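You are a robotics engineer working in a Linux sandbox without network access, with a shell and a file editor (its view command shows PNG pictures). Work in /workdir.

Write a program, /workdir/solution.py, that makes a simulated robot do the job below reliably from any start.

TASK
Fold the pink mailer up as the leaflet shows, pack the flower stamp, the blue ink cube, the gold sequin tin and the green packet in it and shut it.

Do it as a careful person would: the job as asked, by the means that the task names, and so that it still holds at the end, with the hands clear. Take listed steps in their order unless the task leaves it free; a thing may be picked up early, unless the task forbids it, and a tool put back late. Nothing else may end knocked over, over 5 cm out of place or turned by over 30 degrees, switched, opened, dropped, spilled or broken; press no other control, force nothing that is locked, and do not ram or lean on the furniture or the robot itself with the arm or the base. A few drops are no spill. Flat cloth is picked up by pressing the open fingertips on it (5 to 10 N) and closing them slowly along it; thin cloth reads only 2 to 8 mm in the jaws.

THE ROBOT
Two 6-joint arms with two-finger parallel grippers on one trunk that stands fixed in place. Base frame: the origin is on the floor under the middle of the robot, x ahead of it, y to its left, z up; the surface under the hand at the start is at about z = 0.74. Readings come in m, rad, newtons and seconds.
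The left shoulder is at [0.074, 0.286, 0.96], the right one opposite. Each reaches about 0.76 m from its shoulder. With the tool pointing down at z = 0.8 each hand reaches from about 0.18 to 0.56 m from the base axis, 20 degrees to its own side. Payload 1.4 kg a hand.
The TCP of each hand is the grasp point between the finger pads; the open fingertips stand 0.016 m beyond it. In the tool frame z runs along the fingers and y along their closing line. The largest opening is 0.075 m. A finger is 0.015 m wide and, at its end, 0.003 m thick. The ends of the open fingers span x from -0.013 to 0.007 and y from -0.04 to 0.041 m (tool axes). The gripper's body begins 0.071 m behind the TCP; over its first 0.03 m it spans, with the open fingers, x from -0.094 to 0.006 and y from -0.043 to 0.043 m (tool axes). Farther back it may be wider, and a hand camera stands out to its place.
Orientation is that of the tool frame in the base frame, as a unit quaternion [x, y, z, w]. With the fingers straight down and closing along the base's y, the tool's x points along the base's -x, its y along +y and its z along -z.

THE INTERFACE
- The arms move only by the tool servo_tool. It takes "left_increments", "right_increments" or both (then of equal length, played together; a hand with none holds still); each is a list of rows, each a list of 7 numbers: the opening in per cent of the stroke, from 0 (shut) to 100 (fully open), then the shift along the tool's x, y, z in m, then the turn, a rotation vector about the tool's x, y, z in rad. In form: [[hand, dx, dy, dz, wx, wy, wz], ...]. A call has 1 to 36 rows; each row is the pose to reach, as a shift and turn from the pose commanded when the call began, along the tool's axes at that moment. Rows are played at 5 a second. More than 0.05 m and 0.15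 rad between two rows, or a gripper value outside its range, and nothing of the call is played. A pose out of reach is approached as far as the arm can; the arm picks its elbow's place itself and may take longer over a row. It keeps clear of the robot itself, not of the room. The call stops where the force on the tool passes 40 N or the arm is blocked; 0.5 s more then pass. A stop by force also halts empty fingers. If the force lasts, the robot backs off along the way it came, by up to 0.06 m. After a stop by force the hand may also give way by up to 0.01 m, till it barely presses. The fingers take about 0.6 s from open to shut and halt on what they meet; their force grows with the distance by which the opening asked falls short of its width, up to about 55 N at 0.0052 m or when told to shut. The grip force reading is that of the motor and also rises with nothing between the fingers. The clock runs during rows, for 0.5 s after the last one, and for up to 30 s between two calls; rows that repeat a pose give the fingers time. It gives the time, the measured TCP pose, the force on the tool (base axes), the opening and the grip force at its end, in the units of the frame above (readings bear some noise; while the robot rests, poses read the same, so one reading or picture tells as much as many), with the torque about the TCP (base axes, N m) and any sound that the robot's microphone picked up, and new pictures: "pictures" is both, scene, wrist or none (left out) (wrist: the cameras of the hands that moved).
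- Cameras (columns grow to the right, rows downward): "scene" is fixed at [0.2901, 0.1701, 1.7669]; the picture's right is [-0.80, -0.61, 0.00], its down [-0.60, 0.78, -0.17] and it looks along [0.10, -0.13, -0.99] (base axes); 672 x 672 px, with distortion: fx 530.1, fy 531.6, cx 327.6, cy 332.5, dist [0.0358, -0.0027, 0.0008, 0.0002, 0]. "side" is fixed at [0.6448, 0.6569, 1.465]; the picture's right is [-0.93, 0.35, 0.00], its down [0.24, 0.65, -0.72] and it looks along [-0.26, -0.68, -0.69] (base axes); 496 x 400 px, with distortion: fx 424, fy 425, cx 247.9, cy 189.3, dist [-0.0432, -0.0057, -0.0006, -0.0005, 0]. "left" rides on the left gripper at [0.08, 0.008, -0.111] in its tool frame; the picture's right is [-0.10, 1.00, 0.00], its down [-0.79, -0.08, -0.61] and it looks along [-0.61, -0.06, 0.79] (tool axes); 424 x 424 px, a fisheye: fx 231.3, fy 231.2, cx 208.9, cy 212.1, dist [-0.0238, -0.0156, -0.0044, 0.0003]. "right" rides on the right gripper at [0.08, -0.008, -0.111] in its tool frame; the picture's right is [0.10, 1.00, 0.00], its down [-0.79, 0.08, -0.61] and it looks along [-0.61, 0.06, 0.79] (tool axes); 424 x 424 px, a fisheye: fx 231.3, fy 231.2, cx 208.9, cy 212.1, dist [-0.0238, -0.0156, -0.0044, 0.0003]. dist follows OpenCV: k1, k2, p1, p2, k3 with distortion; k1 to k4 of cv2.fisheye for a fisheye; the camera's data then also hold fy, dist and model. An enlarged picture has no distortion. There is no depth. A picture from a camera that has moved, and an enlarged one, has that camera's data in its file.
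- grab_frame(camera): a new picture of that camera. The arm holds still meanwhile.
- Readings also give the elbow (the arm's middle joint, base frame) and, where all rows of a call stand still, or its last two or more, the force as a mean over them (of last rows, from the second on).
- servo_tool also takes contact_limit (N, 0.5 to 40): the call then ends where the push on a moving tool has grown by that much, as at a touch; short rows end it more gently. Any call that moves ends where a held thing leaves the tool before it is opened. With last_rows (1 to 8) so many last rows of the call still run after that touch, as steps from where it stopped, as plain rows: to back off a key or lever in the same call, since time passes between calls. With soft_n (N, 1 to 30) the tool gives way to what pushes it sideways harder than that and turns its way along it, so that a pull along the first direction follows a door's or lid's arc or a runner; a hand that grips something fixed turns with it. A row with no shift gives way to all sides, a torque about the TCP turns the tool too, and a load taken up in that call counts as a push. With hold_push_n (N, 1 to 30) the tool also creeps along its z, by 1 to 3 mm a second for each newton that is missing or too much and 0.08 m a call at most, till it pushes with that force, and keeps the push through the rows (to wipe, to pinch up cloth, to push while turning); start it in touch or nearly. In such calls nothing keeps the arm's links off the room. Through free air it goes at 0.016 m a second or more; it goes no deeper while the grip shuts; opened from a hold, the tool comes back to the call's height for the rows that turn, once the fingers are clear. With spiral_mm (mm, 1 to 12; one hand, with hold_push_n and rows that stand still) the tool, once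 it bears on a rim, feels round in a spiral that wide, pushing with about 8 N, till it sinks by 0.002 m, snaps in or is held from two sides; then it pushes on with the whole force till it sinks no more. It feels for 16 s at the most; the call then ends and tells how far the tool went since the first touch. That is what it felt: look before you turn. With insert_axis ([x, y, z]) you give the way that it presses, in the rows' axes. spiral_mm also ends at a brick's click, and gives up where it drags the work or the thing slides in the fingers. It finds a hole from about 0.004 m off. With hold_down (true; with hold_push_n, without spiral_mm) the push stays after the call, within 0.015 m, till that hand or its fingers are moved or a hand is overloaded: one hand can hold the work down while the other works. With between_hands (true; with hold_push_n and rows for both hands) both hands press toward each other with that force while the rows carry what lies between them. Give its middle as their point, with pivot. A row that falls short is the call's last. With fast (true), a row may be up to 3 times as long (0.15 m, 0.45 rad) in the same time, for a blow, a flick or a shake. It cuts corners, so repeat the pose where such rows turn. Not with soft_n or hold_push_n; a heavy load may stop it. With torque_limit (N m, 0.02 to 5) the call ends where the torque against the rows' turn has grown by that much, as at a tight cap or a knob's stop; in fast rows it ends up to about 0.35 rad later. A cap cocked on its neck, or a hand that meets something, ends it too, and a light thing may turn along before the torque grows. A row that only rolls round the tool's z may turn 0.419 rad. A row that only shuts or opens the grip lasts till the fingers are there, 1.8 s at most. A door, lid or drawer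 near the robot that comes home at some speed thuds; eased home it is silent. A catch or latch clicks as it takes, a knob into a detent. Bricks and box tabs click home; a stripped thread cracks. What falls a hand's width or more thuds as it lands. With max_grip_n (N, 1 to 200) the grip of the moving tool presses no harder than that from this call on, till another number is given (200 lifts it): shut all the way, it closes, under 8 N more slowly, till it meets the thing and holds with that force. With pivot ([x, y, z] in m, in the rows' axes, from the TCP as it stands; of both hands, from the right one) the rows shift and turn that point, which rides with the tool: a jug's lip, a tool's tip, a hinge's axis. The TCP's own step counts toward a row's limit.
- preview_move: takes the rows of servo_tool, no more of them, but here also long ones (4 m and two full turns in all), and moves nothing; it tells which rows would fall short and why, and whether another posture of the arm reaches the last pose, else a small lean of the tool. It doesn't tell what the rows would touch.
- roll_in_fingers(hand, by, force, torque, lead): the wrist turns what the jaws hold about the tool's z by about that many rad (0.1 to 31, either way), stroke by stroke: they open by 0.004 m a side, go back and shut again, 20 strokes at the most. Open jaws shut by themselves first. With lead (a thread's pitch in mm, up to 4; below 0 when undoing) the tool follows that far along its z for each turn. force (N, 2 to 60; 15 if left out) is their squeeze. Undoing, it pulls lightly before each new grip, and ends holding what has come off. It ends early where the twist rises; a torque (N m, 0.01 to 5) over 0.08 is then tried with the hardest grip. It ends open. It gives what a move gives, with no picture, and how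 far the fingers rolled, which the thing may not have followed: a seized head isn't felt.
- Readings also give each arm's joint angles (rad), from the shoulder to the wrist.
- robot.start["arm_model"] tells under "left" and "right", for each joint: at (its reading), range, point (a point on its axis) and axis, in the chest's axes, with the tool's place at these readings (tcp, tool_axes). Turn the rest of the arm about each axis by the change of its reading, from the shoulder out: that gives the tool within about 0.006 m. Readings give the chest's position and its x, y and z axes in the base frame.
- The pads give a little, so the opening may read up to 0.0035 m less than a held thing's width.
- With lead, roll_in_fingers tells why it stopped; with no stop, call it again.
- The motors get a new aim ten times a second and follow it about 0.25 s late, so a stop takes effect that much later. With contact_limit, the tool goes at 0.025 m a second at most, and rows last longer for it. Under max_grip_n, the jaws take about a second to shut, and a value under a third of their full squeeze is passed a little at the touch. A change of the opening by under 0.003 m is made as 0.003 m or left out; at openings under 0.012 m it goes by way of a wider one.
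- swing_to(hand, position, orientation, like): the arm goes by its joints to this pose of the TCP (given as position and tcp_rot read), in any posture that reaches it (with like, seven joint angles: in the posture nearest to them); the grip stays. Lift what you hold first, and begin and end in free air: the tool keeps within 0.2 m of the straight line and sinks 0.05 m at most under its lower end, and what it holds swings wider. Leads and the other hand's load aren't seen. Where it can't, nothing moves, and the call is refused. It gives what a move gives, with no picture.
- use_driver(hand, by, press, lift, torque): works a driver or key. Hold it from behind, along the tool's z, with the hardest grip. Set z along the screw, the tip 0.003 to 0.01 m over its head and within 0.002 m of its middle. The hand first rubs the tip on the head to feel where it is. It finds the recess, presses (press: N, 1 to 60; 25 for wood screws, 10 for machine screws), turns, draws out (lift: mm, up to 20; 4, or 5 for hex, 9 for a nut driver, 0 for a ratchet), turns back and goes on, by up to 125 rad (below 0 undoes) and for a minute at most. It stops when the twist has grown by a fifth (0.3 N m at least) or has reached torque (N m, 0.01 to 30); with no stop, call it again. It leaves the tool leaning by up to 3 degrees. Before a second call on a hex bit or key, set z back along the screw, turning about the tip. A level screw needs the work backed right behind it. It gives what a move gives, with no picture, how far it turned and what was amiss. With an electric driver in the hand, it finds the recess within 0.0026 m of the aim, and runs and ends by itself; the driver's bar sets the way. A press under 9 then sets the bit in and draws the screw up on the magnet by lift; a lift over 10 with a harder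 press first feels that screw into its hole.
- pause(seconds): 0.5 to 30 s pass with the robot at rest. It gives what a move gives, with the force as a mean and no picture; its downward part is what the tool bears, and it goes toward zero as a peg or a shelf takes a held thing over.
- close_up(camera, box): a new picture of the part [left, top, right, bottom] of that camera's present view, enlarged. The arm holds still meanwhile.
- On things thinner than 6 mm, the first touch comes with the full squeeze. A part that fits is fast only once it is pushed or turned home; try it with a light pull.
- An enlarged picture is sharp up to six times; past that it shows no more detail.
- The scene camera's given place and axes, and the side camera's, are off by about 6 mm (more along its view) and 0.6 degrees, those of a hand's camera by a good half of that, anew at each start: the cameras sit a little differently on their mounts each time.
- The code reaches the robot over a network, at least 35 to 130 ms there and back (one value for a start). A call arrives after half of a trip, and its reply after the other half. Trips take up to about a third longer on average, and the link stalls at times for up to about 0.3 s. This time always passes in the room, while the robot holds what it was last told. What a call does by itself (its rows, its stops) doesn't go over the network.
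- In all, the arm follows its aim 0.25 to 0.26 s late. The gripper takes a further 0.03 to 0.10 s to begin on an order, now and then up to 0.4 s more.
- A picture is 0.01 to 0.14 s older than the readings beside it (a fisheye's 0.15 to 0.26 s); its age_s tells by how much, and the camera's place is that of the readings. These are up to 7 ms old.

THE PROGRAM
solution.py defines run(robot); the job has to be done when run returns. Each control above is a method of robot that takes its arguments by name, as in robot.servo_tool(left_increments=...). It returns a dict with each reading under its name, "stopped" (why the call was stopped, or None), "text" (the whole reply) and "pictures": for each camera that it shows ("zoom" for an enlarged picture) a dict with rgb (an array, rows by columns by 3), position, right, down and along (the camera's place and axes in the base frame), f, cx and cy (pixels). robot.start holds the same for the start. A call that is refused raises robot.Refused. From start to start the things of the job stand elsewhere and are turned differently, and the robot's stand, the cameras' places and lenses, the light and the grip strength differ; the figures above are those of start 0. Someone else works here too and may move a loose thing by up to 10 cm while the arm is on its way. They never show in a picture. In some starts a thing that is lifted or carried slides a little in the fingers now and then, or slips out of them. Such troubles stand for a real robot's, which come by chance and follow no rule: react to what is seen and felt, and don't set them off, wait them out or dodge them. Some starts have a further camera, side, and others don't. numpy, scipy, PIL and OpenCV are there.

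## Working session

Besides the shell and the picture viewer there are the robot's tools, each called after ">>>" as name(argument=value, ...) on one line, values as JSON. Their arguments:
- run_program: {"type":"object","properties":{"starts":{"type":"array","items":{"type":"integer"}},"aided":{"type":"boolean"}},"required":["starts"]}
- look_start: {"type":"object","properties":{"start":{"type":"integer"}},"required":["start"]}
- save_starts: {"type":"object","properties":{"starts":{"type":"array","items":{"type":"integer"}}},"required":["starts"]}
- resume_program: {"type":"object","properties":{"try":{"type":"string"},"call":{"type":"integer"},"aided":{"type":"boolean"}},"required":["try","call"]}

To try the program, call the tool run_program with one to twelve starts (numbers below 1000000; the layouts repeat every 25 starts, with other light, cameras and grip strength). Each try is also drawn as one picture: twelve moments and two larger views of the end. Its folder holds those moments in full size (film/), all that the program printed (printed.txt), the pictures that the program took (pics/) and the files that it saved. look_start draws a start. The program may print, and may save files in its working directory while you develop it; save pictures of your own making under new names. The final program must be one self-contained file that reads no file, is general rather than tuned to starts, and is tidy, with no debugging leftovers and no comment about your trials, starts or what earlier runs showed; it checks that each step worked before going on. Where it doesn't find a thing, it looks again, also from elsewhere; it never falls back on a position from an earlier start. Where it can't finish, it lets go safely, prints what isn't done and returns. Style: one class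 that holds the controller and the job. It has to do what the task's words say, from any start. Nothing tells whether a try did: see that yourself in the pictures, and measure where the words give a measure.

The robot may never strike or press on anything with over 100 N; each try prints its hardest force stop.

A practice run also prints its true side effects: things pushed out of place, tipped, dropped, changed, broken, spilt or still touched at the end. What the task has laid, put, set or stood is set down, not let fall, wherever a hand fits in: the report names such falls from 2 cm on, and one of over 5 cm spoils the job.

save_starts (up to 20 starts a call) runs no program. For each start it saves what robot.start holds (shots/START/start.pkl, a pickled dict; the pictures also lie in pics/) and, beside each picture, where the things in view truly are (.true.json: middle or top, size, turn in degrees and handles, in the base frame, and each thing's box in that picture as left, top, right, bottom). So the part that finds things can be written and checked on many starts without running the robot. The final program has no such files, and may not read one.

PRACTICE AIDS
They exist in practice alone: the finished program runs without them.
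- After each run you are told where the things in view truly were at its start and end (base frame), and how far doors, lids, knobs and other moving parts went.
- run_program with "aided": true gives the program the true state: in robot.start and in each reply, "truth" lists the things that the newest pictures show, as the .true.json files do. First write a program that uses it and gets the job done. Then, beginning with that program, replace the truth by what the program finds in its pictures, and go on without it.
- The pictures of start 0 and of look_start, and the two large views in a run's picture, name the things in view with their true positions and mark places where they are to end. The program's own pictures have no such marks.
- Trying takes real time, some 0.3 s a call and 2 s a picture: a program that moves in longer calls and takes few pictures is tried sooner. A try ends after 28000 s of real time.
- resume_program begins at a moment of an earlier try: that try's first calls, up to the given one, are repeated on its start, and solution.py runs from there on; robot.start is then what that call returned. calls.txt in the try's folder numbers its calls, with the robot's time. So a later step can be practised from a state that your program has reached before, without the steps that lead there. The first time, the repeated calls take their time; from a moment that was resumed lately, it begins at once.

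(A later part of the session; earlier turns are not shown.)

View /workdir/v/a.png

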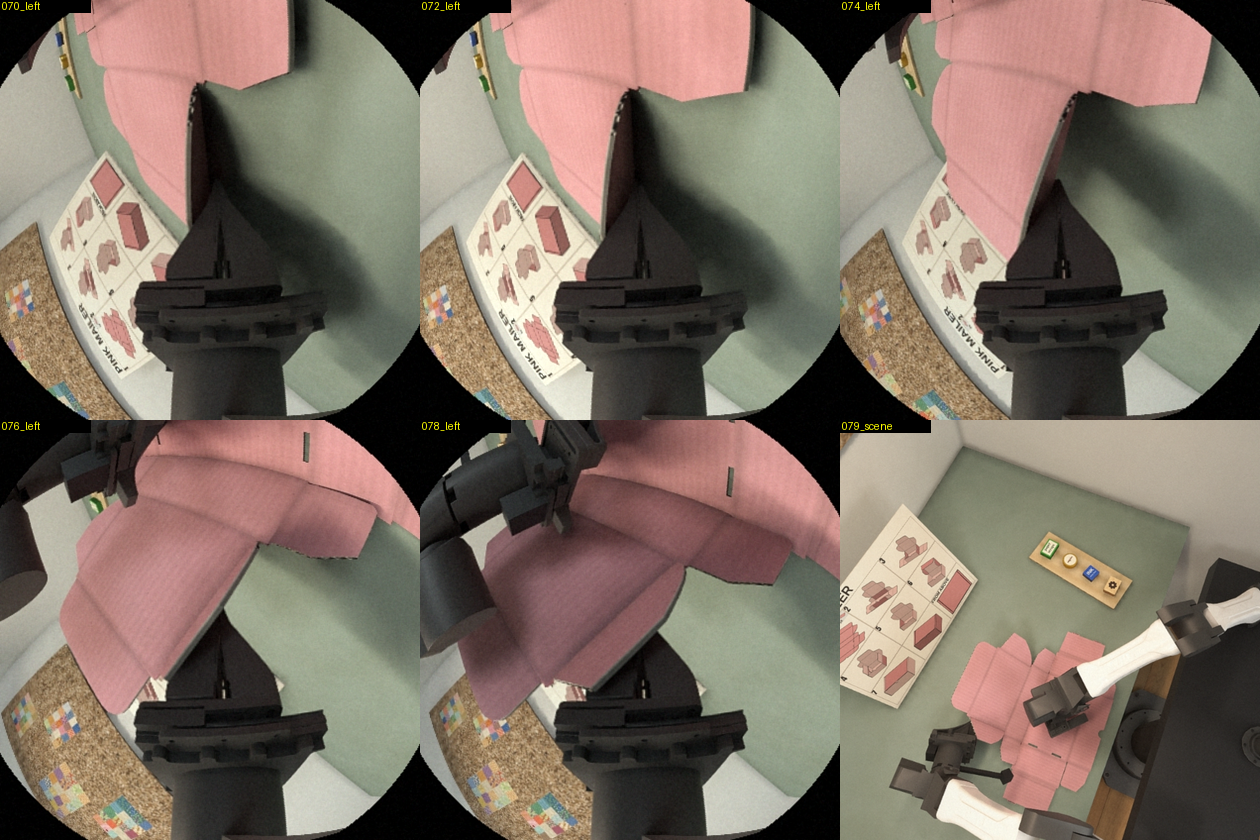

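```bash
cd /workdir; ls; ls dev; wc -l dev/*.py; cat mk.sh; ls runs | tail -5
```

```text
dev
last.sh
mk.sh
mo.py
pics
runs
shots
solution.py
start0
v
dry.py
e1.py
e10.py
e11.py
e12.py
e13.py
e14.py
e15.py
e16.py
e17.py
e2.py
e3.py
e4.py
e5.py
e6.py
e7.py
e8.py
e9.py
est.py
help.py
kin.py
lib.py
model.py
util.py
   20 dev/dry.py
   14 dev/e1.py
   17 dev/e10.py
   15 dev/e11.py
   18 dev/e12.py
   16 dev/e13.py
   13 dev/e14.py
   15 dev/e15.py
   12 dev/e16.py
   10 dev/e17.py
   16 dev/e2.py
   16 dev/e3.py
   17 dev/e4.py
   17 dev/e5.py
    5 dev/e6.py
   16 dev/e7.py
   10 dev/e8.py
   16 dev/e9.py
  187 dev/est.py
   46 dev/help.py
   23 dev/kin.py
   89 dev/lib.py
   84 dev/model.py
   12 dev/util.py
  704 total
#!/bin/bash
cd /workdir; cat dev/lib.py dev/model.py dev/kin.py dev/est.py "$@" > /workdir/solution.py
027_start12
028_start12
029_start12
030_start12
031_start12
```

```bash
cd /workdir; cat dev/lib.py dev/model.py dev/kin.py
```

```text
import numpy as np, cv2, pickle, os, json, time
from scipy.spatial.transform import Rotation as Rot, Slerp
np.set_printoptions(precision=4, suppress=True, linewidth=170)
DOWN=np.diag([-1.,1.,-1.])
def Rx(a): return Rot.from_euler('x',a,degrees=True).as_matrix()
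def Ry(a): return Rot.from_euler('y',a,degrees=True).as_matrix()
def Rz(a): return Rot.from_euler('z',a,degrees=True).as_matrix()
def A(*a): return np.array(a,float)
def project(pic,P):
    P=np.asarray(P,float).reshape(-1,3)-pic['position']
    x,y,z=P@np.asarray(pic['right']),P@np.asarray(pic['down']),P@np.asarray(pic['along'])
    fy=pic.get('fy',pic['f']); d=pic.get('dist')
    if pic.get('model')=='fisheye':
        r=np.hypot(x,y)+1e-12; t=np.minimum(np.arctan2(r,z),1.35); t2=t*t
        s=t*(1+t2*(d[0]+t2*(d[1]+t2*(d[2]+t2*d[3]))))/r; x,y=x*s,y*s
    else:
        z=np.maximum(z,.005); x,y=x/z,y/z
        if d is not None:
            r2=x*x+y*y; k=1+r2*(d[0]+r2*(d[1]+r2*d[4]))
            x,y=x*k+2*d[2]*x*y+d[3]*(r2+2*x*x), y*k+d[2]*(r2+2*y*y)+2*d[3]*x*y
    return np.c_[pic['f']*x+pic['cx'],fy*y+pic['cy']]
class Dev:
    def __init__(s,robot,state=None):
        s.robot=robot; s.r=dict(robot.start); s.n=0; s.pics=dict(robot.start.get('pictures',{})); s.truth={}
        s.cmd={h:s.pose(h) for h in('left','right')}; s.grip={'left':100.,'right':100.}; s.mem={}
        s.note(robot.start)
        if state:
            with open(f'/workdir/runs/{state[0]}/states.pkl','rb') as f:
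                while True:
                    try: t=pickle.load(f)
                    except EOFError: break
                    if t['n']==state[1]: st=t
            s.st=st
            s.cmd,s.grip,s.n,s.mem=st['cmd'],st['grip'],st['n'],st['mem']
            s.r={**st['r'],**s.r}; s.pics={**st['pics'],**s.pics}; s.truth={**st['truth'],**s.truth}
    def note(s,r):
        s.r.update({k:v for k,v in r.items() if k not in('pictures','truth')})
        for k,p in r.get('pictures',{}).items(): s.pics[k]=p
        for t in r.get('truth',[]) or []: s.truth[t['name']]=dict(t,n=s.n)
    def call(s,name,**kw):
        r=getattr(s.robot,name)(**kw); s.n+=1; s.note(r); s.last=r
        return r
    def save(s):
        with open('states.pkl','ab') as f: pickle.dump(dict(cmd=s.cmd,grip=s.grip,n=s.n,mem=s.mem,r=s.r,truth=s.truth,x=s.e.x,P=s.e.P,pics={k:{a:b for a,b in p.items() if a!='rgb'} for k,p in s.pics.items()}),f)
    def pose(s,h): return np.array(s.r[h+'_position'],float),Rot.from_quat(s.r[h+'_tcp_rot']).as_matrix()
    def F(s,h): return np.array(s.r[h+'_contact_force'])
    def dense(s,h,way,step,turn):
        p,R=s.cmd[h]; g=s.grip[h]; out=[]
        for w in way:
            p1=p if w[0] is None else np.asarray(w[0],float); R1=R if len(w)<2 or w[1] is None else w[1]; g1=g if len(w)<3 or w[2] is None else w[2]
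            rv=Rot.from_matrix(R.T@R1).as_rotvec()
            n=max(1,int(np.ceil(max(np.linalg.norm(p1-p)/step,np.linalg.norm(rv)/turn)-1e-6)))
            for i in range(1,n+1): out.append((p+(p1-p)*i/n,R@Rot.from_rotvec(rv*i/n).as_matrix(),g+(g1-g)*i/n))
            p,R,g=p1,R1,g1
        return out
    def move(s,left=None,right=None,step=.03,turn=.12,pictures=None,quiet=False,**kw):
        ways={h:s.dense(h,w,step,turn) for h,w in(('left',left),('right',right)) if w}
        n=max(len(w) for w in ways.values())
        for w in ways.values(): w+= [w[-1]]*(n-len(w))
        for i in range(0,n,36):
            args={}
            for h,w in ways.items():
                p0,R0=s.cmd[h]
                args[h+'_increments']=[[float(np.clip(g,0,100)),*map(float,R0.T@(p-p0)),*map(float,Rot.from_matrix(R0.T@R).as_rotvec())] for p,R,g in w[i:i+36]]
            if pictures and i+36>=n: args['pictures']=pictures
            r=s.call('servo_tool',**args,**kw)
            for h,w in ways.items():
                p,R,g=w[i:i+36][-1]; s.cmd[h]=(p,R); s.grip[h]=g
                if r['stopped']: s.cmd[h]=s.pose(h)
            if r['stopped']: print('STOPPED',r['stopped']); break
        if not quiet:
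            for h in ways: s.show(h)
        return r
    def show(s,h):
        p,R=s.pose(h); pc,Rc=s.cmd[h]
        print(f'#{s.n} t={s.r["t"]} {h} p={p} err={np.round((p-pc)*1000,1)} rot={np.round(np.degrees(Rot.from_matrix(R@Rc.T).as_rotvec()),1)} F={s.F(h)} gap={s.r[h+"_finger_gap"]} gf={s.r[h+"_grasp_force"]} q={np.round(np.delete(s.r[h+"_joint angles"],2),2)}')
    def zoom(s,cam,P,half):
        pic=s.pics[cam]; uv=project(pic,P)[0]
        d=np.linalg.norm(np.asarray(P)-pic['position']); k=half*pic['f']/d
        W,H={'scene':(672,672),'side':(496,400)}.get(cam,(424,424))
        u=np.clip(uv[0],k,W-k); v=np.clip(uv[1],k*H/W,H-k*H/W)
        r=s.call('close_up',camera=cam,box=[int(u-k),int(v-k*H/W),int(u+k),int(v+k*H/W)])
        return r['pictures']['zoom']
    def angles(s,only=None):
        t={n:s.truth.get('pink mailer '+k) for n,k in TRUE.items()}; m=s.truth['pink mailer']
        print('   ang:',' '.join(f"{n}={v['now']:.1f}{'' if v['n']==s.n else '*'}" for n,v in t.items() if v and (n in only.split() if only else abs(v['now'])>.4)),'|',m['centre'],m['yaw']+90,m['tilt'])
    def tang(s): return {n:s.truth['pink mailer '+k]['now'] for n,k in TRUE.items() if 'pink mailer '+k in s.truth}
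    def box(s):
        m=s.truth['pink mailer']; return A(*m['centre'][:2],.74),Rz(m['yaw']+90)
def _mir(pts): return [(x,-y) for x,y in pts][::-1]
def _panels():
    ear=[(64.3,94.8),(122,94.8),(120,127),(106,152),(68,152),(64.3,148)]
    notch=[(-124.3+11*np.cos(a),11*np.sin(a)) for a in np.radians([90,60,30,0,-30,-60,-90])]
    corner=[(277.5+22*np.sin(a),60.2+22*np.cos(a)) for a in np.radians([90,67.5,45,22.5,0])]
    P={'base':(None,None,None,[(-61.5,-98.2),(61.5,-98.2),(61.5,98.2),(-61.5,98.2)]),
       'front':('base',(-61.5,0),(0,1),[(-61.5,-94.8),(-61.5,94.8),(-124.3,94.8)]+notch+[(-124.3,-94.8)]),
       'back':('base',(61.5,0),(0,-1),[(61.5,94.8),(61.5,-94.8),(124.7,-94.8),(124.7,94.8)]),
       'lid':('back',(124.7,0),(0,-1),[(124.7,87.4),(124.7,-87.4),(243.8,-87.4),(243.8,87.4)]),
       'tuck':('lid',(243.8,0),(0,-1),[(243.8,82.2),(243.8,-82.2)]+_mir(corner)+corner)}
    side={'fear':('front',94.8,[(-122,94.8),(-64.3,94.8),(-64.3,148),(-68,152),(-106,152),(-120,127)]),
          'bear':('back',94.8,ear),
          'outer':('base',98.2,[(-61.5,98.2),(61.5,98.2),(62.8,105),(62.8,161.3),(-62.8,161.3),(-62.8,105)]),
          'top':('outer',161.3,[(-58.7,161.3),(58.7,161.3),(58.4,168.1),(-58.4,168.1)]),
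          'inner':('top',168.1,[(-58.4,168.1),(58.4,168.1),(55.8,228.5),(44.5,228.5),(42.5,231.5),(22.5,231.5),(20.5,228.5),(-20.5,228.5),(-22.5,231.5),(-42.5,231.5),(-44.5,228.5),(-55.8,228.5)]),
          'wing':('lid',87.4,[(127,87.4),(236,87.4),(217.5,140.5),(177,140.5),(163,132.5),(151,124),(139,112.5),(132,104),(128,96)])}
    for s,t in((1,'L'),(-1,'R')):
        for n,(par,y,pts) in side.items():
            if s<0: pts=[(x,-y_) for x,y_ in [pts[1],pts[0]]+pts[:1:-1]]
            P[n+t]=(par+t if par in side else par,(0,s*y),(s,0),pts)
    return {n:(par,h and A(*h,1.5)/1000,ax and A(*ax,0),np.c_[np.array(pts,float),np.full(len(pts),1.5)]/1000) for n,(par,h,ax,pts) in P.items()}
PANELS=_panels()
SLOTS=[np.array([(x-12.5,y-2.2,1.5),(x-12.5,y+2.2,1.5),(x+12.5,y+2.2,1.5),(x+12.5,y-2.2,1.5)])/1000 for x in(-32.5,32.5) for y in(-91.4,91.4)]
TRUE={'front':'front wall','back':'back wall','lid':'lid','tuck':'tuck flap'}
for t,w in(('L','left'),('R','right')):
    TRUE.update({'fear'+t:w+' front ear','bear'+t:w+' back ear','outer'+t:w+' outer wall','top'+t:w+' wall top','inner'+t:w+' inner wall','wing'+t:w+' lid wing'})
def frames(ang):
    T={}
    for n,(par,h,ax,pts) in PANELS.items():
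        if par is None: T[n]=(np.eye(3),np.zeros(3)); continue
        R=cv2.Rodrigues(ax*np.radians(ang.get(n,0.)))[0]; Rp,tp=T[par]
        T[n]=(Rp@R,Rp@(h-R@h)+tp)
    return T
def chroma(rgb):
    f=cv2.GaussianBlur(rgb.astype(np.float32),(0,0),.7)
    return (f[...,0]+f[...,2]-2*f[...,1])/(f.sum(2)+40)
def flat_edges(step=.004):
    pts,nor=[],[]
    loops=[p[3] for p in PANELS.values()]+SLOTS
    for poly in loops:
        for a,b in zip(poly,np.roll(poly,-1,0)):
            L=np.linalg.norm(b-a); k=int(L/step)
            for t in (np.arange(k)+.5)/max(k,1):
                pts.append(a+(b-a)*t); nor.append(np.cross((b-a)/L,A(0,0,1)))
    pts,nor=np.array(pts),np.array(nor)
    def inside(q): 
        f=lambda poly: cv2.pointPolygonTest((poly[:,:2]*1000).astype(np.float32),(float(q[0]*1000),float(q[1]*1000)),False)>=0
        return any(f(p[3]) for p in PANELS.values()) and not any(f(s) for s in SLOTS)
    keep=np.array([not inside(p+n*.0012) and not inside(p+n*.0036) for p,n in zip(pts,nor)])
    return pts[keep],nor[keep]
FE,FN=flat_edges()
def moved(pic,x):
    R=Rot.from_rotvec(x[3:6]).as_matrix()
    return dict(pic,position=pic['position']+x[:3],right=R@pic['right'],down=R@pic['down'],along=R@pic['along'])
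def fit_cam(pic,c,B,verbose=False):
    """camera pose correction from the flat blank at c,B"""
    ch=chroma(pic['rgb']); H,W=ch.shape; x=np.zeros(6)
    lum=cv2.GaussianBlur(pic['rgb'].astype(np.float32).sum(2),(0,0),.7)
    P=FE@B.T+c; N=FN@B.T
    for it,rad in enumerate([30,30,20,20,12,12,6,6,3,3,3]):
        cam=moved(pic,x); view=P-cam['position']
        Q=P+np.sign((view*N).sum(1))[:,None]*A(0,0,.0015)
        uv=project(cam,Q); t=project(cam,Q+np.cross(A(0,0,1),N)*.001)-uv; n=np.c_[t[:,1],-t[:,0]]; n/=np.linalg.norm(n,axis=1)[:,None]
        n*=np.sign(((project(cam,Q+N*.001)-uv)*n).sum(1))[:,None]
        s=np.arange(-rad-2,rad+2.01,.5); g=(uv[:,None]+s[None,:,None]*n[:,None]).astype(np.float32)
        v=cv2.remap(ch,g[...,0],g[...,1],cv2.INTER_LINEAR,borderValue=np.nan); l=cv2.remap(lum,g[...,0],g[...,1],cv2.INTER_LINEAR)
        d=np.nan_to_num(v[:,:-4]-v[:,4:]); s2=s[2:-2]; d[(l[:,4:]<.4*l[:,:-4])]=0
        j=np.clip((d*np.exp(-.5*(s2/rad/1.5)**2)).argmax(1),1,len(s2)-2); i=np.arange(len(j)); a,b,e=d[i,j-1],d[i,j],d[i,j+1]
        off=s2[j]+.5*np.clip(.5*(a-e)/np.minimum(a-2*b+e,-1e-9),-1,1); ok=(b>.05)&(view@cam['along']>.02)
        J=np.stack([((project(moved(pic,x+dx),Q)-uv)*n).sum(1)/1e-4 for dx in np.eye(6)*1e-4],1)
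        dx=np.zeros(6); pr=np.diag(1/A(.02,.02,.02,.08,.08,.08)**2)
        for _ in range(5):
            sg=max(.4,rad/4); w=ok/(1+((off-J@dx)/sg)**2)/sg**2
            dx=np.linalg.solve(J.T@(J*w[:,None])+pr,J.T@(w*off)-pr@x)
        x+=dx
    res=(off-J@dx)[ok]
    return x,ok.sum(),np.median(abs(res))
def draw(pic,c,B,ang={},k=2):
    im=cv2.resize(pic['rgb'],None,fx=k,fy=k,interpolation=cv2.INTER_CUBIC); T=frames(ang)
    for n,poly in [(n,p[3]) for n,p in PANELS.items()]+[('base',s) for s in SLOTS]:
        R,t=T[n]; q=np.concatenate([np.linspace(a,b,8) for a,b in zip(poly,np.roll(poly,-1,0))])
        uv=(project(pic,(q@R.T+t)@B.T+c)+.5)*k-.5
        cv2.polylines(im,[np.round(np.clip(uv,-5e3,5e3)*16).astype(np.int32)],True,(0,0,255),1,cv2.LINE_AA,4)
    return im
def rod(v): return cv2.Rodrigues(np.asarray(v,float))[0]
def rvec(R): return Rot.from_matrix(R).as_rotvec()
class Kin:
    def __init__(s,m,chest):
        k=[0,1,3,4,5,6]
        s.at=np.array(m['at'])[k]; s.lim=np.array(m['range'])[k]; s.pt=np.array(m['point'])[k]+chest; s.ax=np.array(m['axis'])[k]
        s.ax/=np.linalg.norm(s.ax,axis=1)[:,None]
        s.tcp=np.array(m['tcp'])+chest; s.R=Rot.from_matrix(np.array(m['tool_axes']).T).as_matrix()
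    def fk(s,q,full=False):
        R=np.eye(3); t=np.zeros(3); P=[]; X=[]
        for p,a,d in zip(s.pt,s.ax,q-s.at):
            P.append(R@p+t); X.append(R@a); r=rod(a*d); t=t+R@(p-r@p); R=R@r
        if full: return R@s.tcp+t,R@s.R,np.array(P),np.array(X)
        return R@s.tcp+t,R@s.R
    def ik(s,p,R,q,margin=.03,shift=0):
        q=np.array(q,float); lo,hi=s.lim[:,0]+margin,s.lim[:,1]-margin; lo[2]=.36; lo=lo+shift; hi=hi+shift
        for _ in range(40):
            p0,R0,P,X=s.fk(q,True); e=np.r_[p-p0,.2*cv2.Rodrigues(R@R0.T)[0].ravel()]
            if np.linalg.norm(e)<1e-4: break
            J=np.c_[np.cross(X,p0-P),.2*X].T
            dq=np.linalg.solve(J.T@J+1e-5*np.eye(6),J.T@e); q=np.clip(q+dq*min(1,.4/abs(dq).max()),lo,hi)
        return q,np.linalg.norm(e)
def qof(r,h): return np.delete(np.array(r[h+'_joint angles'],float),2)
```

```bash
cd /workdir; cat dev/est.py dev/help.py
```

```text
TABLE=.74; STIFF=A(180,280,110,11.5,14,9)
NAMES=[n for n in PANELS if n!='base']
ARM={'left':0,'right':21}; SCENE=42; BOX=48; ANG={n:54+i for i,n in enumerate(NAMES)}; NX=54+len(NAMES)
CHAIN={}
for _n,_p in PANELS.items(): CHAIN[_n]=[] if _p[0] is None else CHAIN[_p[0]]+[_n]
def _outline(poly,step=.004):
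    P,N=[],[]
    for a,b in zip(poly,np.roll(poly,-1,0)):
        L=np.linalg.norm(b-a); k=max(1,int(round(L/step)))
        for t in (np.arange(k)+.5)/k: P.append(a+(b-a)*t); N.append(np.cross((b-a)/L,A(0,0,1)))
    return np.array(P),np.array(N)
RIM=[(n,*_outline(p[3])) for n,p in PANELS.items()]+[('base',*_outline(s)) for s in SLOTS]
def sample(img,g): return cv2.remap(img,g[...,0].astype(np.float32),g[...,1].astype(np.float32),cv2.INTER_LINEAR,borderValue=np.nan)
class Est:
    def __init__(s,start):
        s.kin={h:Kin(start['arm_model'][h],np.array(start['chest position'])) for h in ARM}
        d=np.radians(1); sd=np.r_[A(8,8,4)/1000,A(.3,.6,1)*d,A(1,1,2.5,2.5,2.5)*d,A(1,1.5,5,8)/1000,[.004]*3,[.3*d]*3]
        s.x=np.zeros(NX)
        for o in ARM.values(): s.x[o+11:o+15]=A(.5,1.8,8,12)/1000
        s.P=np.diag(np.r_[sd,sd,A(6,6,9)/1000,[.6*d]*3,.1,.1,1e-4,1e-4,1e-4,.3,[1e-3]*len(NAMES)]**2); s.x[BOX+2]=TABLE
    def load(s,h,q):
        p,R,P,X=s.kin[h].fk(q,True)
        ms=np.array([(P[1]+P[2])/2,(P[2]+P[3])/2,(P[3]+P[4])/2,P[4],p+R@A(-.044,0,-.09)]); m=A(1.5,1,.45,.4,.7)
        out=[]
        for j in range(1,5):
            v=m[j-1:]@(ms[j-1:]-P[j]); out.append(-9.81*(v[1]*X[j][0]-v[0]*X[j][1]))
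        return np.array(out)
    def dq(s,h,q,x=None,g=None):
        a=(s.x if x is None else x)[ARM[h]:]; d=np.r_[0,a[6:11]]; d[1:5]+=a[11:15]*(s.load(h,q) if g is None else g); return d
    def hand(s,h,q,x=None,g=None):
        a=(s.x if x is None else x)[ARM[h]:]; K=s.kin[h]; p,R=K.fk(q+s.dq(h,q,x,g)); Z=rod(a[3:6])
        return Z@(p-K.pt[0])+K.pt[0]+a[:3],Z@R
    def command(s,h,p,R,q):
        a=s.x[ARM[h]:]; K=s.kin[h]; Z=rod(a[3:6]); d=s.dq(h,q)
        qt,e=K.ik(Z.T@(p-K.pt[0]-a[:3])+K.pt[0],Z.T@R,q+d,shift=d)
        return qt-s.dq(h,qt-d),e
    def camera(s,pic,x=None):
        x=s.x if x is None else x; C=np.c_[pic['right'],pic['down'],pic['along']]
        if pic['cam'] not in ARM:
            return pic['position']+x[SCENE:SCENE+3],rod(x[SCENE+3:SCENE+6])@C
        h=pic['cam']; p0,R0=pic['read']; p,R=s.hand(h,pic['q'],x,pic['g']); a=x[ARM[h]:]
        return p+R@(R0.T@(pic['position']-p0)+a[15:18]),R@rod(a[18:21])@R0.T@C
    def placed(s,pic,x=None,extra=np.zeros(6)):
        p,C=s.camera(pic,x); C=rod(extra[3:])@C
        return dict(pic,position=p+extra[:3],right=C[:,0],down=C[:,1],along=C[:,2])
    def tag(s,pic,cam,r):
        pic=dict(pic,cam=cam)
        if cam in ARM: q=qof(r,cam); pic.update(q=q,read=s.kin[cam].fk(q),g=s.load(cam,q),pose=(np.array(r[cam+'_position']),Rot.from_quat(r[cam+'_tcp_rot']).as_matrix()),gap=r[cam+'_finger_gap'])
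        return pic
    def fingers(s,pic,radii=(30,30,20,12,8,5,4,4)):
        h=pic['cam']; o=ARM[h]+15; p0,R0=pic['pose']; C0=R0.T@np.c_[pic['right'],pic['down'],pic['along']]; t0=R0.T@(pic['position']-p0)
        L=[((6,0,16),(-4.9,0,16),4),((-4.9,0,16),(-16,0,4),8),((-16,0,4),(-26.6,0,-13),12),((6,2.9,16),(6,0,16),3),((6,7.66,-10.9),(6,2.9,16),12),((6,15.6,-30),(6,7.66,-10.9),12)]
        P=np.concatenate([A(*a)+np.outer(np.linspace(.15,.85,n),A(*b)-A(*a)) for a,b,n in L])/1000+A(0,pic['gap']/2,0); T=np.concatenate([np.tile(A(*b)-A(*a),(n,1)) for a,b,n in L])*1e-5
        sg=np.repeat([1,-1],len(P)); P=np.r_[P,P*A(1,-1,1)]; T=np.r_[T,T*A(1,-1,1)]
        lum=cv2.GaussianBlur(pic['rgb'].astype(np.float32).sum(2),(0,0),1.0); x=s.x.copy(); Lam=np.linalg.inv(s.P)
        def see(m,Q): C=rod(m[3:])@C0; return project(dict(pic,position=t0+m[:3],right=C[:,0],down=C[:,1],along=C[:,2]),Q)
        for rad in radii:
            m=x[o:o+6]; uv=see(m,P); t=see(m,P+T)-uv; n=np.c_[t[:,1],-t[:,0]]*-sg[:,None]; n/=np.linalg.norm(n,axis=1)[:,None]
            u=np.arange(-rad-2,rad+2.01,.25); l=sample(lum,uv[:,None]+u[None,:,None]*n[:,None]); d=np.nan_to_num(l[:,8:]-l[:,:-8]); off=u[4:-4][d.argmax(1)]; ok=d.max(1)>25
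            J=np.zeros((len(P),NX)); J[:,o:o+6]=np.stack([((see(m+e,P)-uv)*n).sum(1)/1e-5 for e in np.eye(6)*1e-5],1); dx=np.zeros(NX); sd=max(.7,rad/4)
            for _ in range(5):
                w=.5*ok/(1+((off-J@dx)/sd)**2)/sd**2; H=J.T@(J*w[:,None])+Lam; dx=np.linalg.solve(H,J.T@(w*off)-Lam@(x-s.x))
            x+=dx
        s.x=x; s.P=np.linalg.inv(H)
        return int((ok&(abs(off)<1)).sum()),len(P),np.round(x[o:o+6]*1000,1)
    def box(s,x=None):
        b=(s.x if x is None else x)[BOX:]; return b[:3].copy(),rod(A(b[3],b[4],0))@rod(A(0,0,b[5]))
    def angles(s,x=None): return {n:np.degrees((s.x if x is None else x)[i]) for n,i in ANG.items()}
    def world(s,x=None):
        c,B=s.box(x); return {n:(B@R,B@t+c) for n,(R,t) in frames(s.angles(x)).items()}
    def reset(s,i,mean,sd):
        s.P[i,:]=0; s.P[:,i]=0; s.P[i,i]=sd**2
        if mean is not None: s.x[i]=mean
    def bent(s,sd=5,**ang):
        for n,a in ang.items(): s.reset(ANG[n],None if a is None else np.radians(a),np.radians(sd))
    def shifted(s,m=.01,deg=4):
        for i,v in((0,m),(1,m),(5,np.radians(deg))): s.P[BOX+i,BOX+i]+=v*v
    def edges(s,cam,T):
        H,W=cam['rgb'].shape[:2]; mask=np.zeros((H,W),np.uint8); parts=[]
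        order=[0]+list(range(len(PANELS),len(RIM)))+list(range(1,len(PANELS)))
        for k in order:
            n,P,N=RIM[k]; R,t=T[n]; P=P@R.T+t; N=N@R.T; z=R[:,2]*.0015
            a,b=project(cam,P+z),project(cam,P-z); px=lambda u:np.round(np.clip(u,-3e3,3e3)*8).astype(np.int32)
            if k<len(PANELS):
                for u in(a,b): cv2.fillPoly(mask,[px(u)],255,cv2.LINE_8,3)
                cv2.fillPoly(mask,[px((a+b)/2)],255,cv2.LINE_8,3)
            else: cv2.fillPoly(mask,[px((a+b)/2)],0,cv2.LINE_8,3)
            m=(a+b)/2; t=project(cam,P+np.cross(R[:,2],N)*.001)-m; nn=np.c_[t[:,1],-t[:,0]]; nn/=np.linalg.norm(nn,axis=1)[:,None]+1e-9
            nn*=np.where(((project(cam,P+N*.001)-m)*nn).sum(1)<0,-1,1)[:,None]
            up=((a-b)*nn).sum(1)>0
            parts.append((np.where(up[:,None],P+z,P-z),np.where(up[:,None],a,b),nn,np.full(len(P),list(PANELS).index(n))))
        Q,uv,nn,who=map(np.concatenate,zip(*parts))
        v=Q-cam['position']; front=v@cam['along']>.45*np.linalg.norm(v,axis=1)
        m=sample(mask.astype(np.float32),uv[:,None]+A(1.8,2.8)[None,:,None]*nn[:,None])
        ok=front&(m.max(1)<128)
        return Q[ok],uv[ok],nn[ok],who[ok]
    def observe(s,pics,radii=(20,14,10,6,4,3,3)):
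        n=NX+6*len(pics); x0=np.r_[s.x,np.zeros(n-NX)]; x=x0.copy(); Lam=np.zeros((n,n)); Lam[:NX,:NX]=np.linalg.inv(s.P)
        maps=[]
        for k,pic in enumerate(pics):
            sd=np.repeat(A(.0006,.002) if pic['cam'] in ARM else A(.0002,.0003),3); i=np.arange(6)+NX+6*k; Lam[i,i]=1/sd**2
            maps.append((chroma(pic['rgb']),cv2.GaussianBlur(pic['rgb'].astype(np.float32).sum(2),(0,0),.7)))
        for rad in radii:
            T=s.world(x); c,B=s.box(x); Js,offs,info=[],[],[]
            for k,pic in enumerate(pics):
                e=NX+6*k; cam=s.placed(pic,x,x[e:e+6]); Q,uv,nn,who=s.edges(cam,T)
                if len(Q)<3: info.append((0,0)); continue
                u=np.arange(-rad-2,rad+2.01,.5); g=uv[:,None]+u[None,:,None]*nn[:,None]; v,l=sample(maps[k][0],g),sample(maps[k][1],g)
                d=np.nan_to_num(v[:,:-4]-v[:,4:]); u=u[2:-2]; d[l[:,4:]<.4*l[:,:-4]]=0
                j=np.clip((d*np.exp(-.5*(u/rad/1.5)**2)).argmax(1),1,len(u)-2); i=np.arange(len(j)); a,b,f=d[i,j-1],d[i,j],d[i,j+1]
                off=u[j]+.5*np.clip(.5*(a-f)/np.minimum(a-2*b+f,-1e-9),-1,1); ok=b>.05; info.append((len(Q),int((ok&(abs(off)<1.2)).sum())))
                Q,uv,nn,who,off=Q[ok],uv[ok],nn[ok],who[ok],off[ok]
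                G=np.stack([((project(cam,Q+dx)-uv)*nn).sum(1)/1e-4 for dx in np.eye(3)*1e-4],1)
                J=np.zeros((len(Q),n)); Jc=-np.c_[G,np.cross(Q-cam['position'],G)]; J[:,e:e+6]=Jc
                p0,C0=s.camera(pic,x); o=ARM.get(pic['cam'],SCENE)
                for i in range(o,o+(21 if o!=SCENE else 6)):
                    y=x.copy(); y[i]+=1e-5; p1,C1=s.camera(pic,y); D=C1@np.linalg.inv(C0)
                    J[:,i]=Jc@np.r_[p1-p0,D[2,1],D[0,2],D[1,0]]/1e-5
                J[:,BOX:BOX+6]=np.c_[G,np.cross(Q-c,G)]
                for nm,i in ANG.items():
                    m=np.isin(who,[a for a,b in enumerate(PANELS) if nm in CHAIN[b]]); R,t=T[nm]
                    J[m,i]=np.cross(Q[m]-(R@PANELS[nm][1]+t),G[m])@(R@PANELS[nm][2])
                Js.append(J); offs.append(off)
            if not Js: return info
            J,off=np.concatenate(Js),np.concatenate(offs); dx=np.zeros(n); sg=max(.6,rad/4)
            for _ in range(5):
                w=.3/(1+((off-J@dx)/sg)**2)/sg**2; Hs=J.T@(J*w[:,None])+Lam
                dx=np.linalg.solve(Hs,J.T@(w*off)-Lam@(x-x0))
            x+=dx
        s.x=x[:NX]; s.P=np.linalg.inv(Hs)[:NX,:NX]; s.extra=x[NX:]
        return info
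class Bot(Dev):
    def __init__(s,robot,state=None):
        Dev.__init__(s,robot,state)
        if not state: s.mem.update(start={k:robot.start[k] for k in('arm_model','chest position')},q={h:qof(s.r,h) for h in ARM})
        s.e=Est(s.mem['start']); s.q=s.mem['q']
        if state: s.e.x,s.e.P=s.st['x'],s.st['P']
        s.off=s.mem.setdefault('off',{h:A(0,0,.016) for h in ARM}); s.force=s.mem.setdefault('force',{h:np.zeros(3) for h in ARM})
    def pic(s,cam): return s.e.tag(s.pics[cam],cam,s.r)
    def tip(s,h):
        q=qof(s.r,h); p,R=s.e.hand(h,q); p0,R0=s.e.kin[h].fk(q); p1,R1=s.pose(h); D=R@R0.T; p,R=p+D@(p1-p0),D@R1
        return p+R@s.off[h],R
    def aim(s,h):
        p,R=s.e.hand(h,s.q[h]); return p+R@s.off[h],R
    def path(s,h,way,step,turn):
        p,R=s.aim(h); g=s.grip[h]; F=s.force[h]; out=[]
        for w in way:
            w=tuple(w)+(None,)*(4-len(w)); p1,R1,g1,F1=[a if b is None else b for a,b in zip((p,R,g,F),w)]
            rv=rvec(R.T@R1); n=max(1,int(np.ceil(max(np.linalg.norm(p1-p)/step,np.linalg.norm(rv)/turn,np.linalg.norm(F1-F)/4)-1e-6)))
            for t in np.arange(1,n+1)/n: out.append((p+(p1-p)*t,R@rod(rv*t),g+(g1-g)*t,F+(F1-F)*t))
            p,R,g,F=p1,R1,g1,F1
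        return out
    def go(s,left=None,right=None,step=.025,turn=.11,pictures=None,hold=0,**kw):
        """waypoints (tip, R, grip, force) in the true frame"""
        plan={}; s.save()
        for h,way in(('left',left),('right',right)):
            if not way: continue
            q=s.q[h]; plan[h]=[]; K=s.e.kin[h]
            for p,R,g,F in s.path(h,way,step,turn):
                q,e=s.e.command(h,p-R@s.off[h],R,q)
                if e>.002: raise RuntimeError(f'{h} unreachable {p} {e} {q}')
                p0,R0,P,X=K.fk(q,True); tau=np.cross(X,p0+R0@s.off[h]-P)@F
                plan[h].append((*K.fk(q+tau/STIFF),g))
            plan[h]+=[plan[h][-1]]*hold; s.q[h]=q; s.force[h]=F
        r=s.move(**plan,step=.05,turn=.149,pictures=pictures,quiet=True,**kw)
        for h in plan:
            if r['stopped'] or 'out of reach' in r['text']: s.cmd[h]=s.pose(h); s.q[h]=qof(s.r,h); s.force[h]=np.zeros(3); print('RESYNC',[l for l in r['text'].split('\n') if 'reach' in l])
            s.tell(h)
        for l in r['text'].split('\n'):
            if any(w in l for w in('sound','click','thud','heard')): print('   >>',l)
        return r
    def tell(s,h):
        c,B=s.e.box(); p,R=s.tip(h); a,Ra=s.aim(h)
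        print(f'#{s.n} t={s.r["t"]} {h[0]} tip={np.round((p-c)@B*1000,1)} err={np.round((p-a)@B*1000,1)} rot={np.degrees(np.linalg.norm(rvec(R@Ra.T))):.1f} F={np.round(s.F(h)@B,1)} gap={s.r[h+"_finger_gap"]*1000:.1f}')
    def at(s,x,y,z): c,B=s.e.box(); return c+B@A(x,y,z)/1000
    def ori(s,M): return s.e.box()[1]@M@DOWN
    def calib(s):
        c,B=s.box(); s.e.x[BOX:BOX+2]=c[:2]; s.e.x[BOX+5]=np.arctan2(B[1,0],B[0,0]); s.e.reset(BOX,None,.0004); s.e.reset(BOX+1,None,.0004); s.e.reset(BOX+5,None,.005)
        for k,(rx,ry,rz) in enumerate([(0,-10,0),(0,-35,60),(20,-20,-60),(-20,-30,0)]):
            w={}
            for h,sg in(('left',1),('right',-1)):
                p=s.at(30,sg*170,110); sh=s.e.kin[h].pt[0]; az=np.degrees(np.arctan2(*(p-sh)[1::-1]))
                w[h]=[(p,Rz(az)@Rx(-sg*(rx+10))@Ry(ry)@Rz(-sg*rz)@DOWN,100)]
            s.go(**w,pictures='wrist' if k else 'both',hold=1,step=.04,turn=.14)
            if k==0:
                for h in ARM: print(s.e.fingers(s.e.tag(s.call('close_up',camera=h,box=[120,140,300,320])['pictures']['zoom'],h,s.r)))
            print(s.e.observe([s.pic(h) for h in list(ARM)+([] if k else ['scene'])],(30,30,20,14,10,6,4,3,3)),np.round(s.e.extra*1000,1))
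SG={'left':1,'right':-1}
def loc(d,h): c,B=d.e.box(); return (d.tip(h)[0]-c)@B*1000
def laim(d,h): c,B=d.e.box(); return (d.aim(h)[0]-c)@B*1000
def both(d,*pts,M=None,g=None,hands=SG,**kw):
    w={}
    for h in hands:
        s=SG[h]; S=np.diag([1,s,1]); w[h]=[(d.at(p[0],s*p[1],p[2]),None if M is None else d.ori(S@M@S),g) for p in pts]
    return d.go(**w,**kw)
def touch(d,pts,z=4,need=2.5):
    z={h:z for h in pts}; todo=list(pts)
    for k in range(8):
        d.go(**{h:[(d.at(*pts[h],z[h]),)] for h in todo},hold=1)
        todo=[h for h in todo if loc(d,h)[2]-z[h]<need]
        if not todo: break
        for h in todo: z[h]-=2
    for h in pts:
        R=d.tip(h)[1]; d.off[h]=d.off[h]+A(0,0,loc(d,h)[2]/1000/-R[2,2])
    print('off',d.off)
def look(d,cams=('left','right','scene'),radii=(14,10,6,4,3,3),sh=.003):
    if sh: d.e.shifted(sh,sh*300)
    info=d.e.observe([d.pic(c) for c in cams],radii); c,B=d.e.box(); print('   look',info,np.round(c,4),round(np.degrees(np.arctan2(B[1,0],B[0,0])),2))
def W(d,p=None,M=None,g=None,F=None):
    return (None if p is None else d.at(*p),None if M is None else d.ori(M),g,None if F is None else d.e.box()[1]@A(*F))
def one(d,h,*pts,M=None,g=None,F=None,**kw):
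    return d.go(**{h:[W(d,p,M,g,F) for p in pts]},**kw)
def two(d,L,R,ML=None,MR=None,g=None,**kw):
    return d.go(**{h:[W(d,p,M,g) for p in pts] for h,pts,M in(('left',L,ML),('right',R,MR))},**kw)
def azim(d,h,p):
    v=(d.at(*p)-d.e.kin[h].pt[0])@d.e.box()[1]; return np.degrees(np.arctan2(v[1],v[0]))
def reach(d,h,pts,M,margin=.015):
    K=d.e.kin[h]; q=d.q[h]
    for p in pts:
        R=d.ori(M); P=d.at(*p)-R@d.off[h]; u=(P-K.pt[0])*A(1,1,0); q,e=d.e.command(h,P+margin*u/np.linalg.norm(u),R,q)
        if e>.001: return False
    return True
def first(d,h,pts,Ms):
    for k,M in enumerate(Ms):
        if reach(d,h,pts,M): print('   posture',h,k); return M
    raise RuntimeError('no posture '+h)
def hold(d,h,H,N=20,p0=8,g=100,M=None,z=3):
    d.off[h]=A(.006,0,.016)
    if M is None: M=first(d,h,[(*H,0),(*H,40)],[Rz(azim(d,h,(*H,0)))@Ry(-p) for p in range(p0,50,4)])
    d.go(**{h:[W(d,(*H,z+30),M,g),W(d,(*H,z+8))]})
    d.go(**{h:[W(d,(*H,z-1)),W(d,F=(0,0,-N))]},step=.005)
def unhold(d,h,up=35):
    p=laim(d,h); d.go(**{h:[W(d,F=(0,0,0)),W(d,(p[0],p[1],p[2]+up))]})
```

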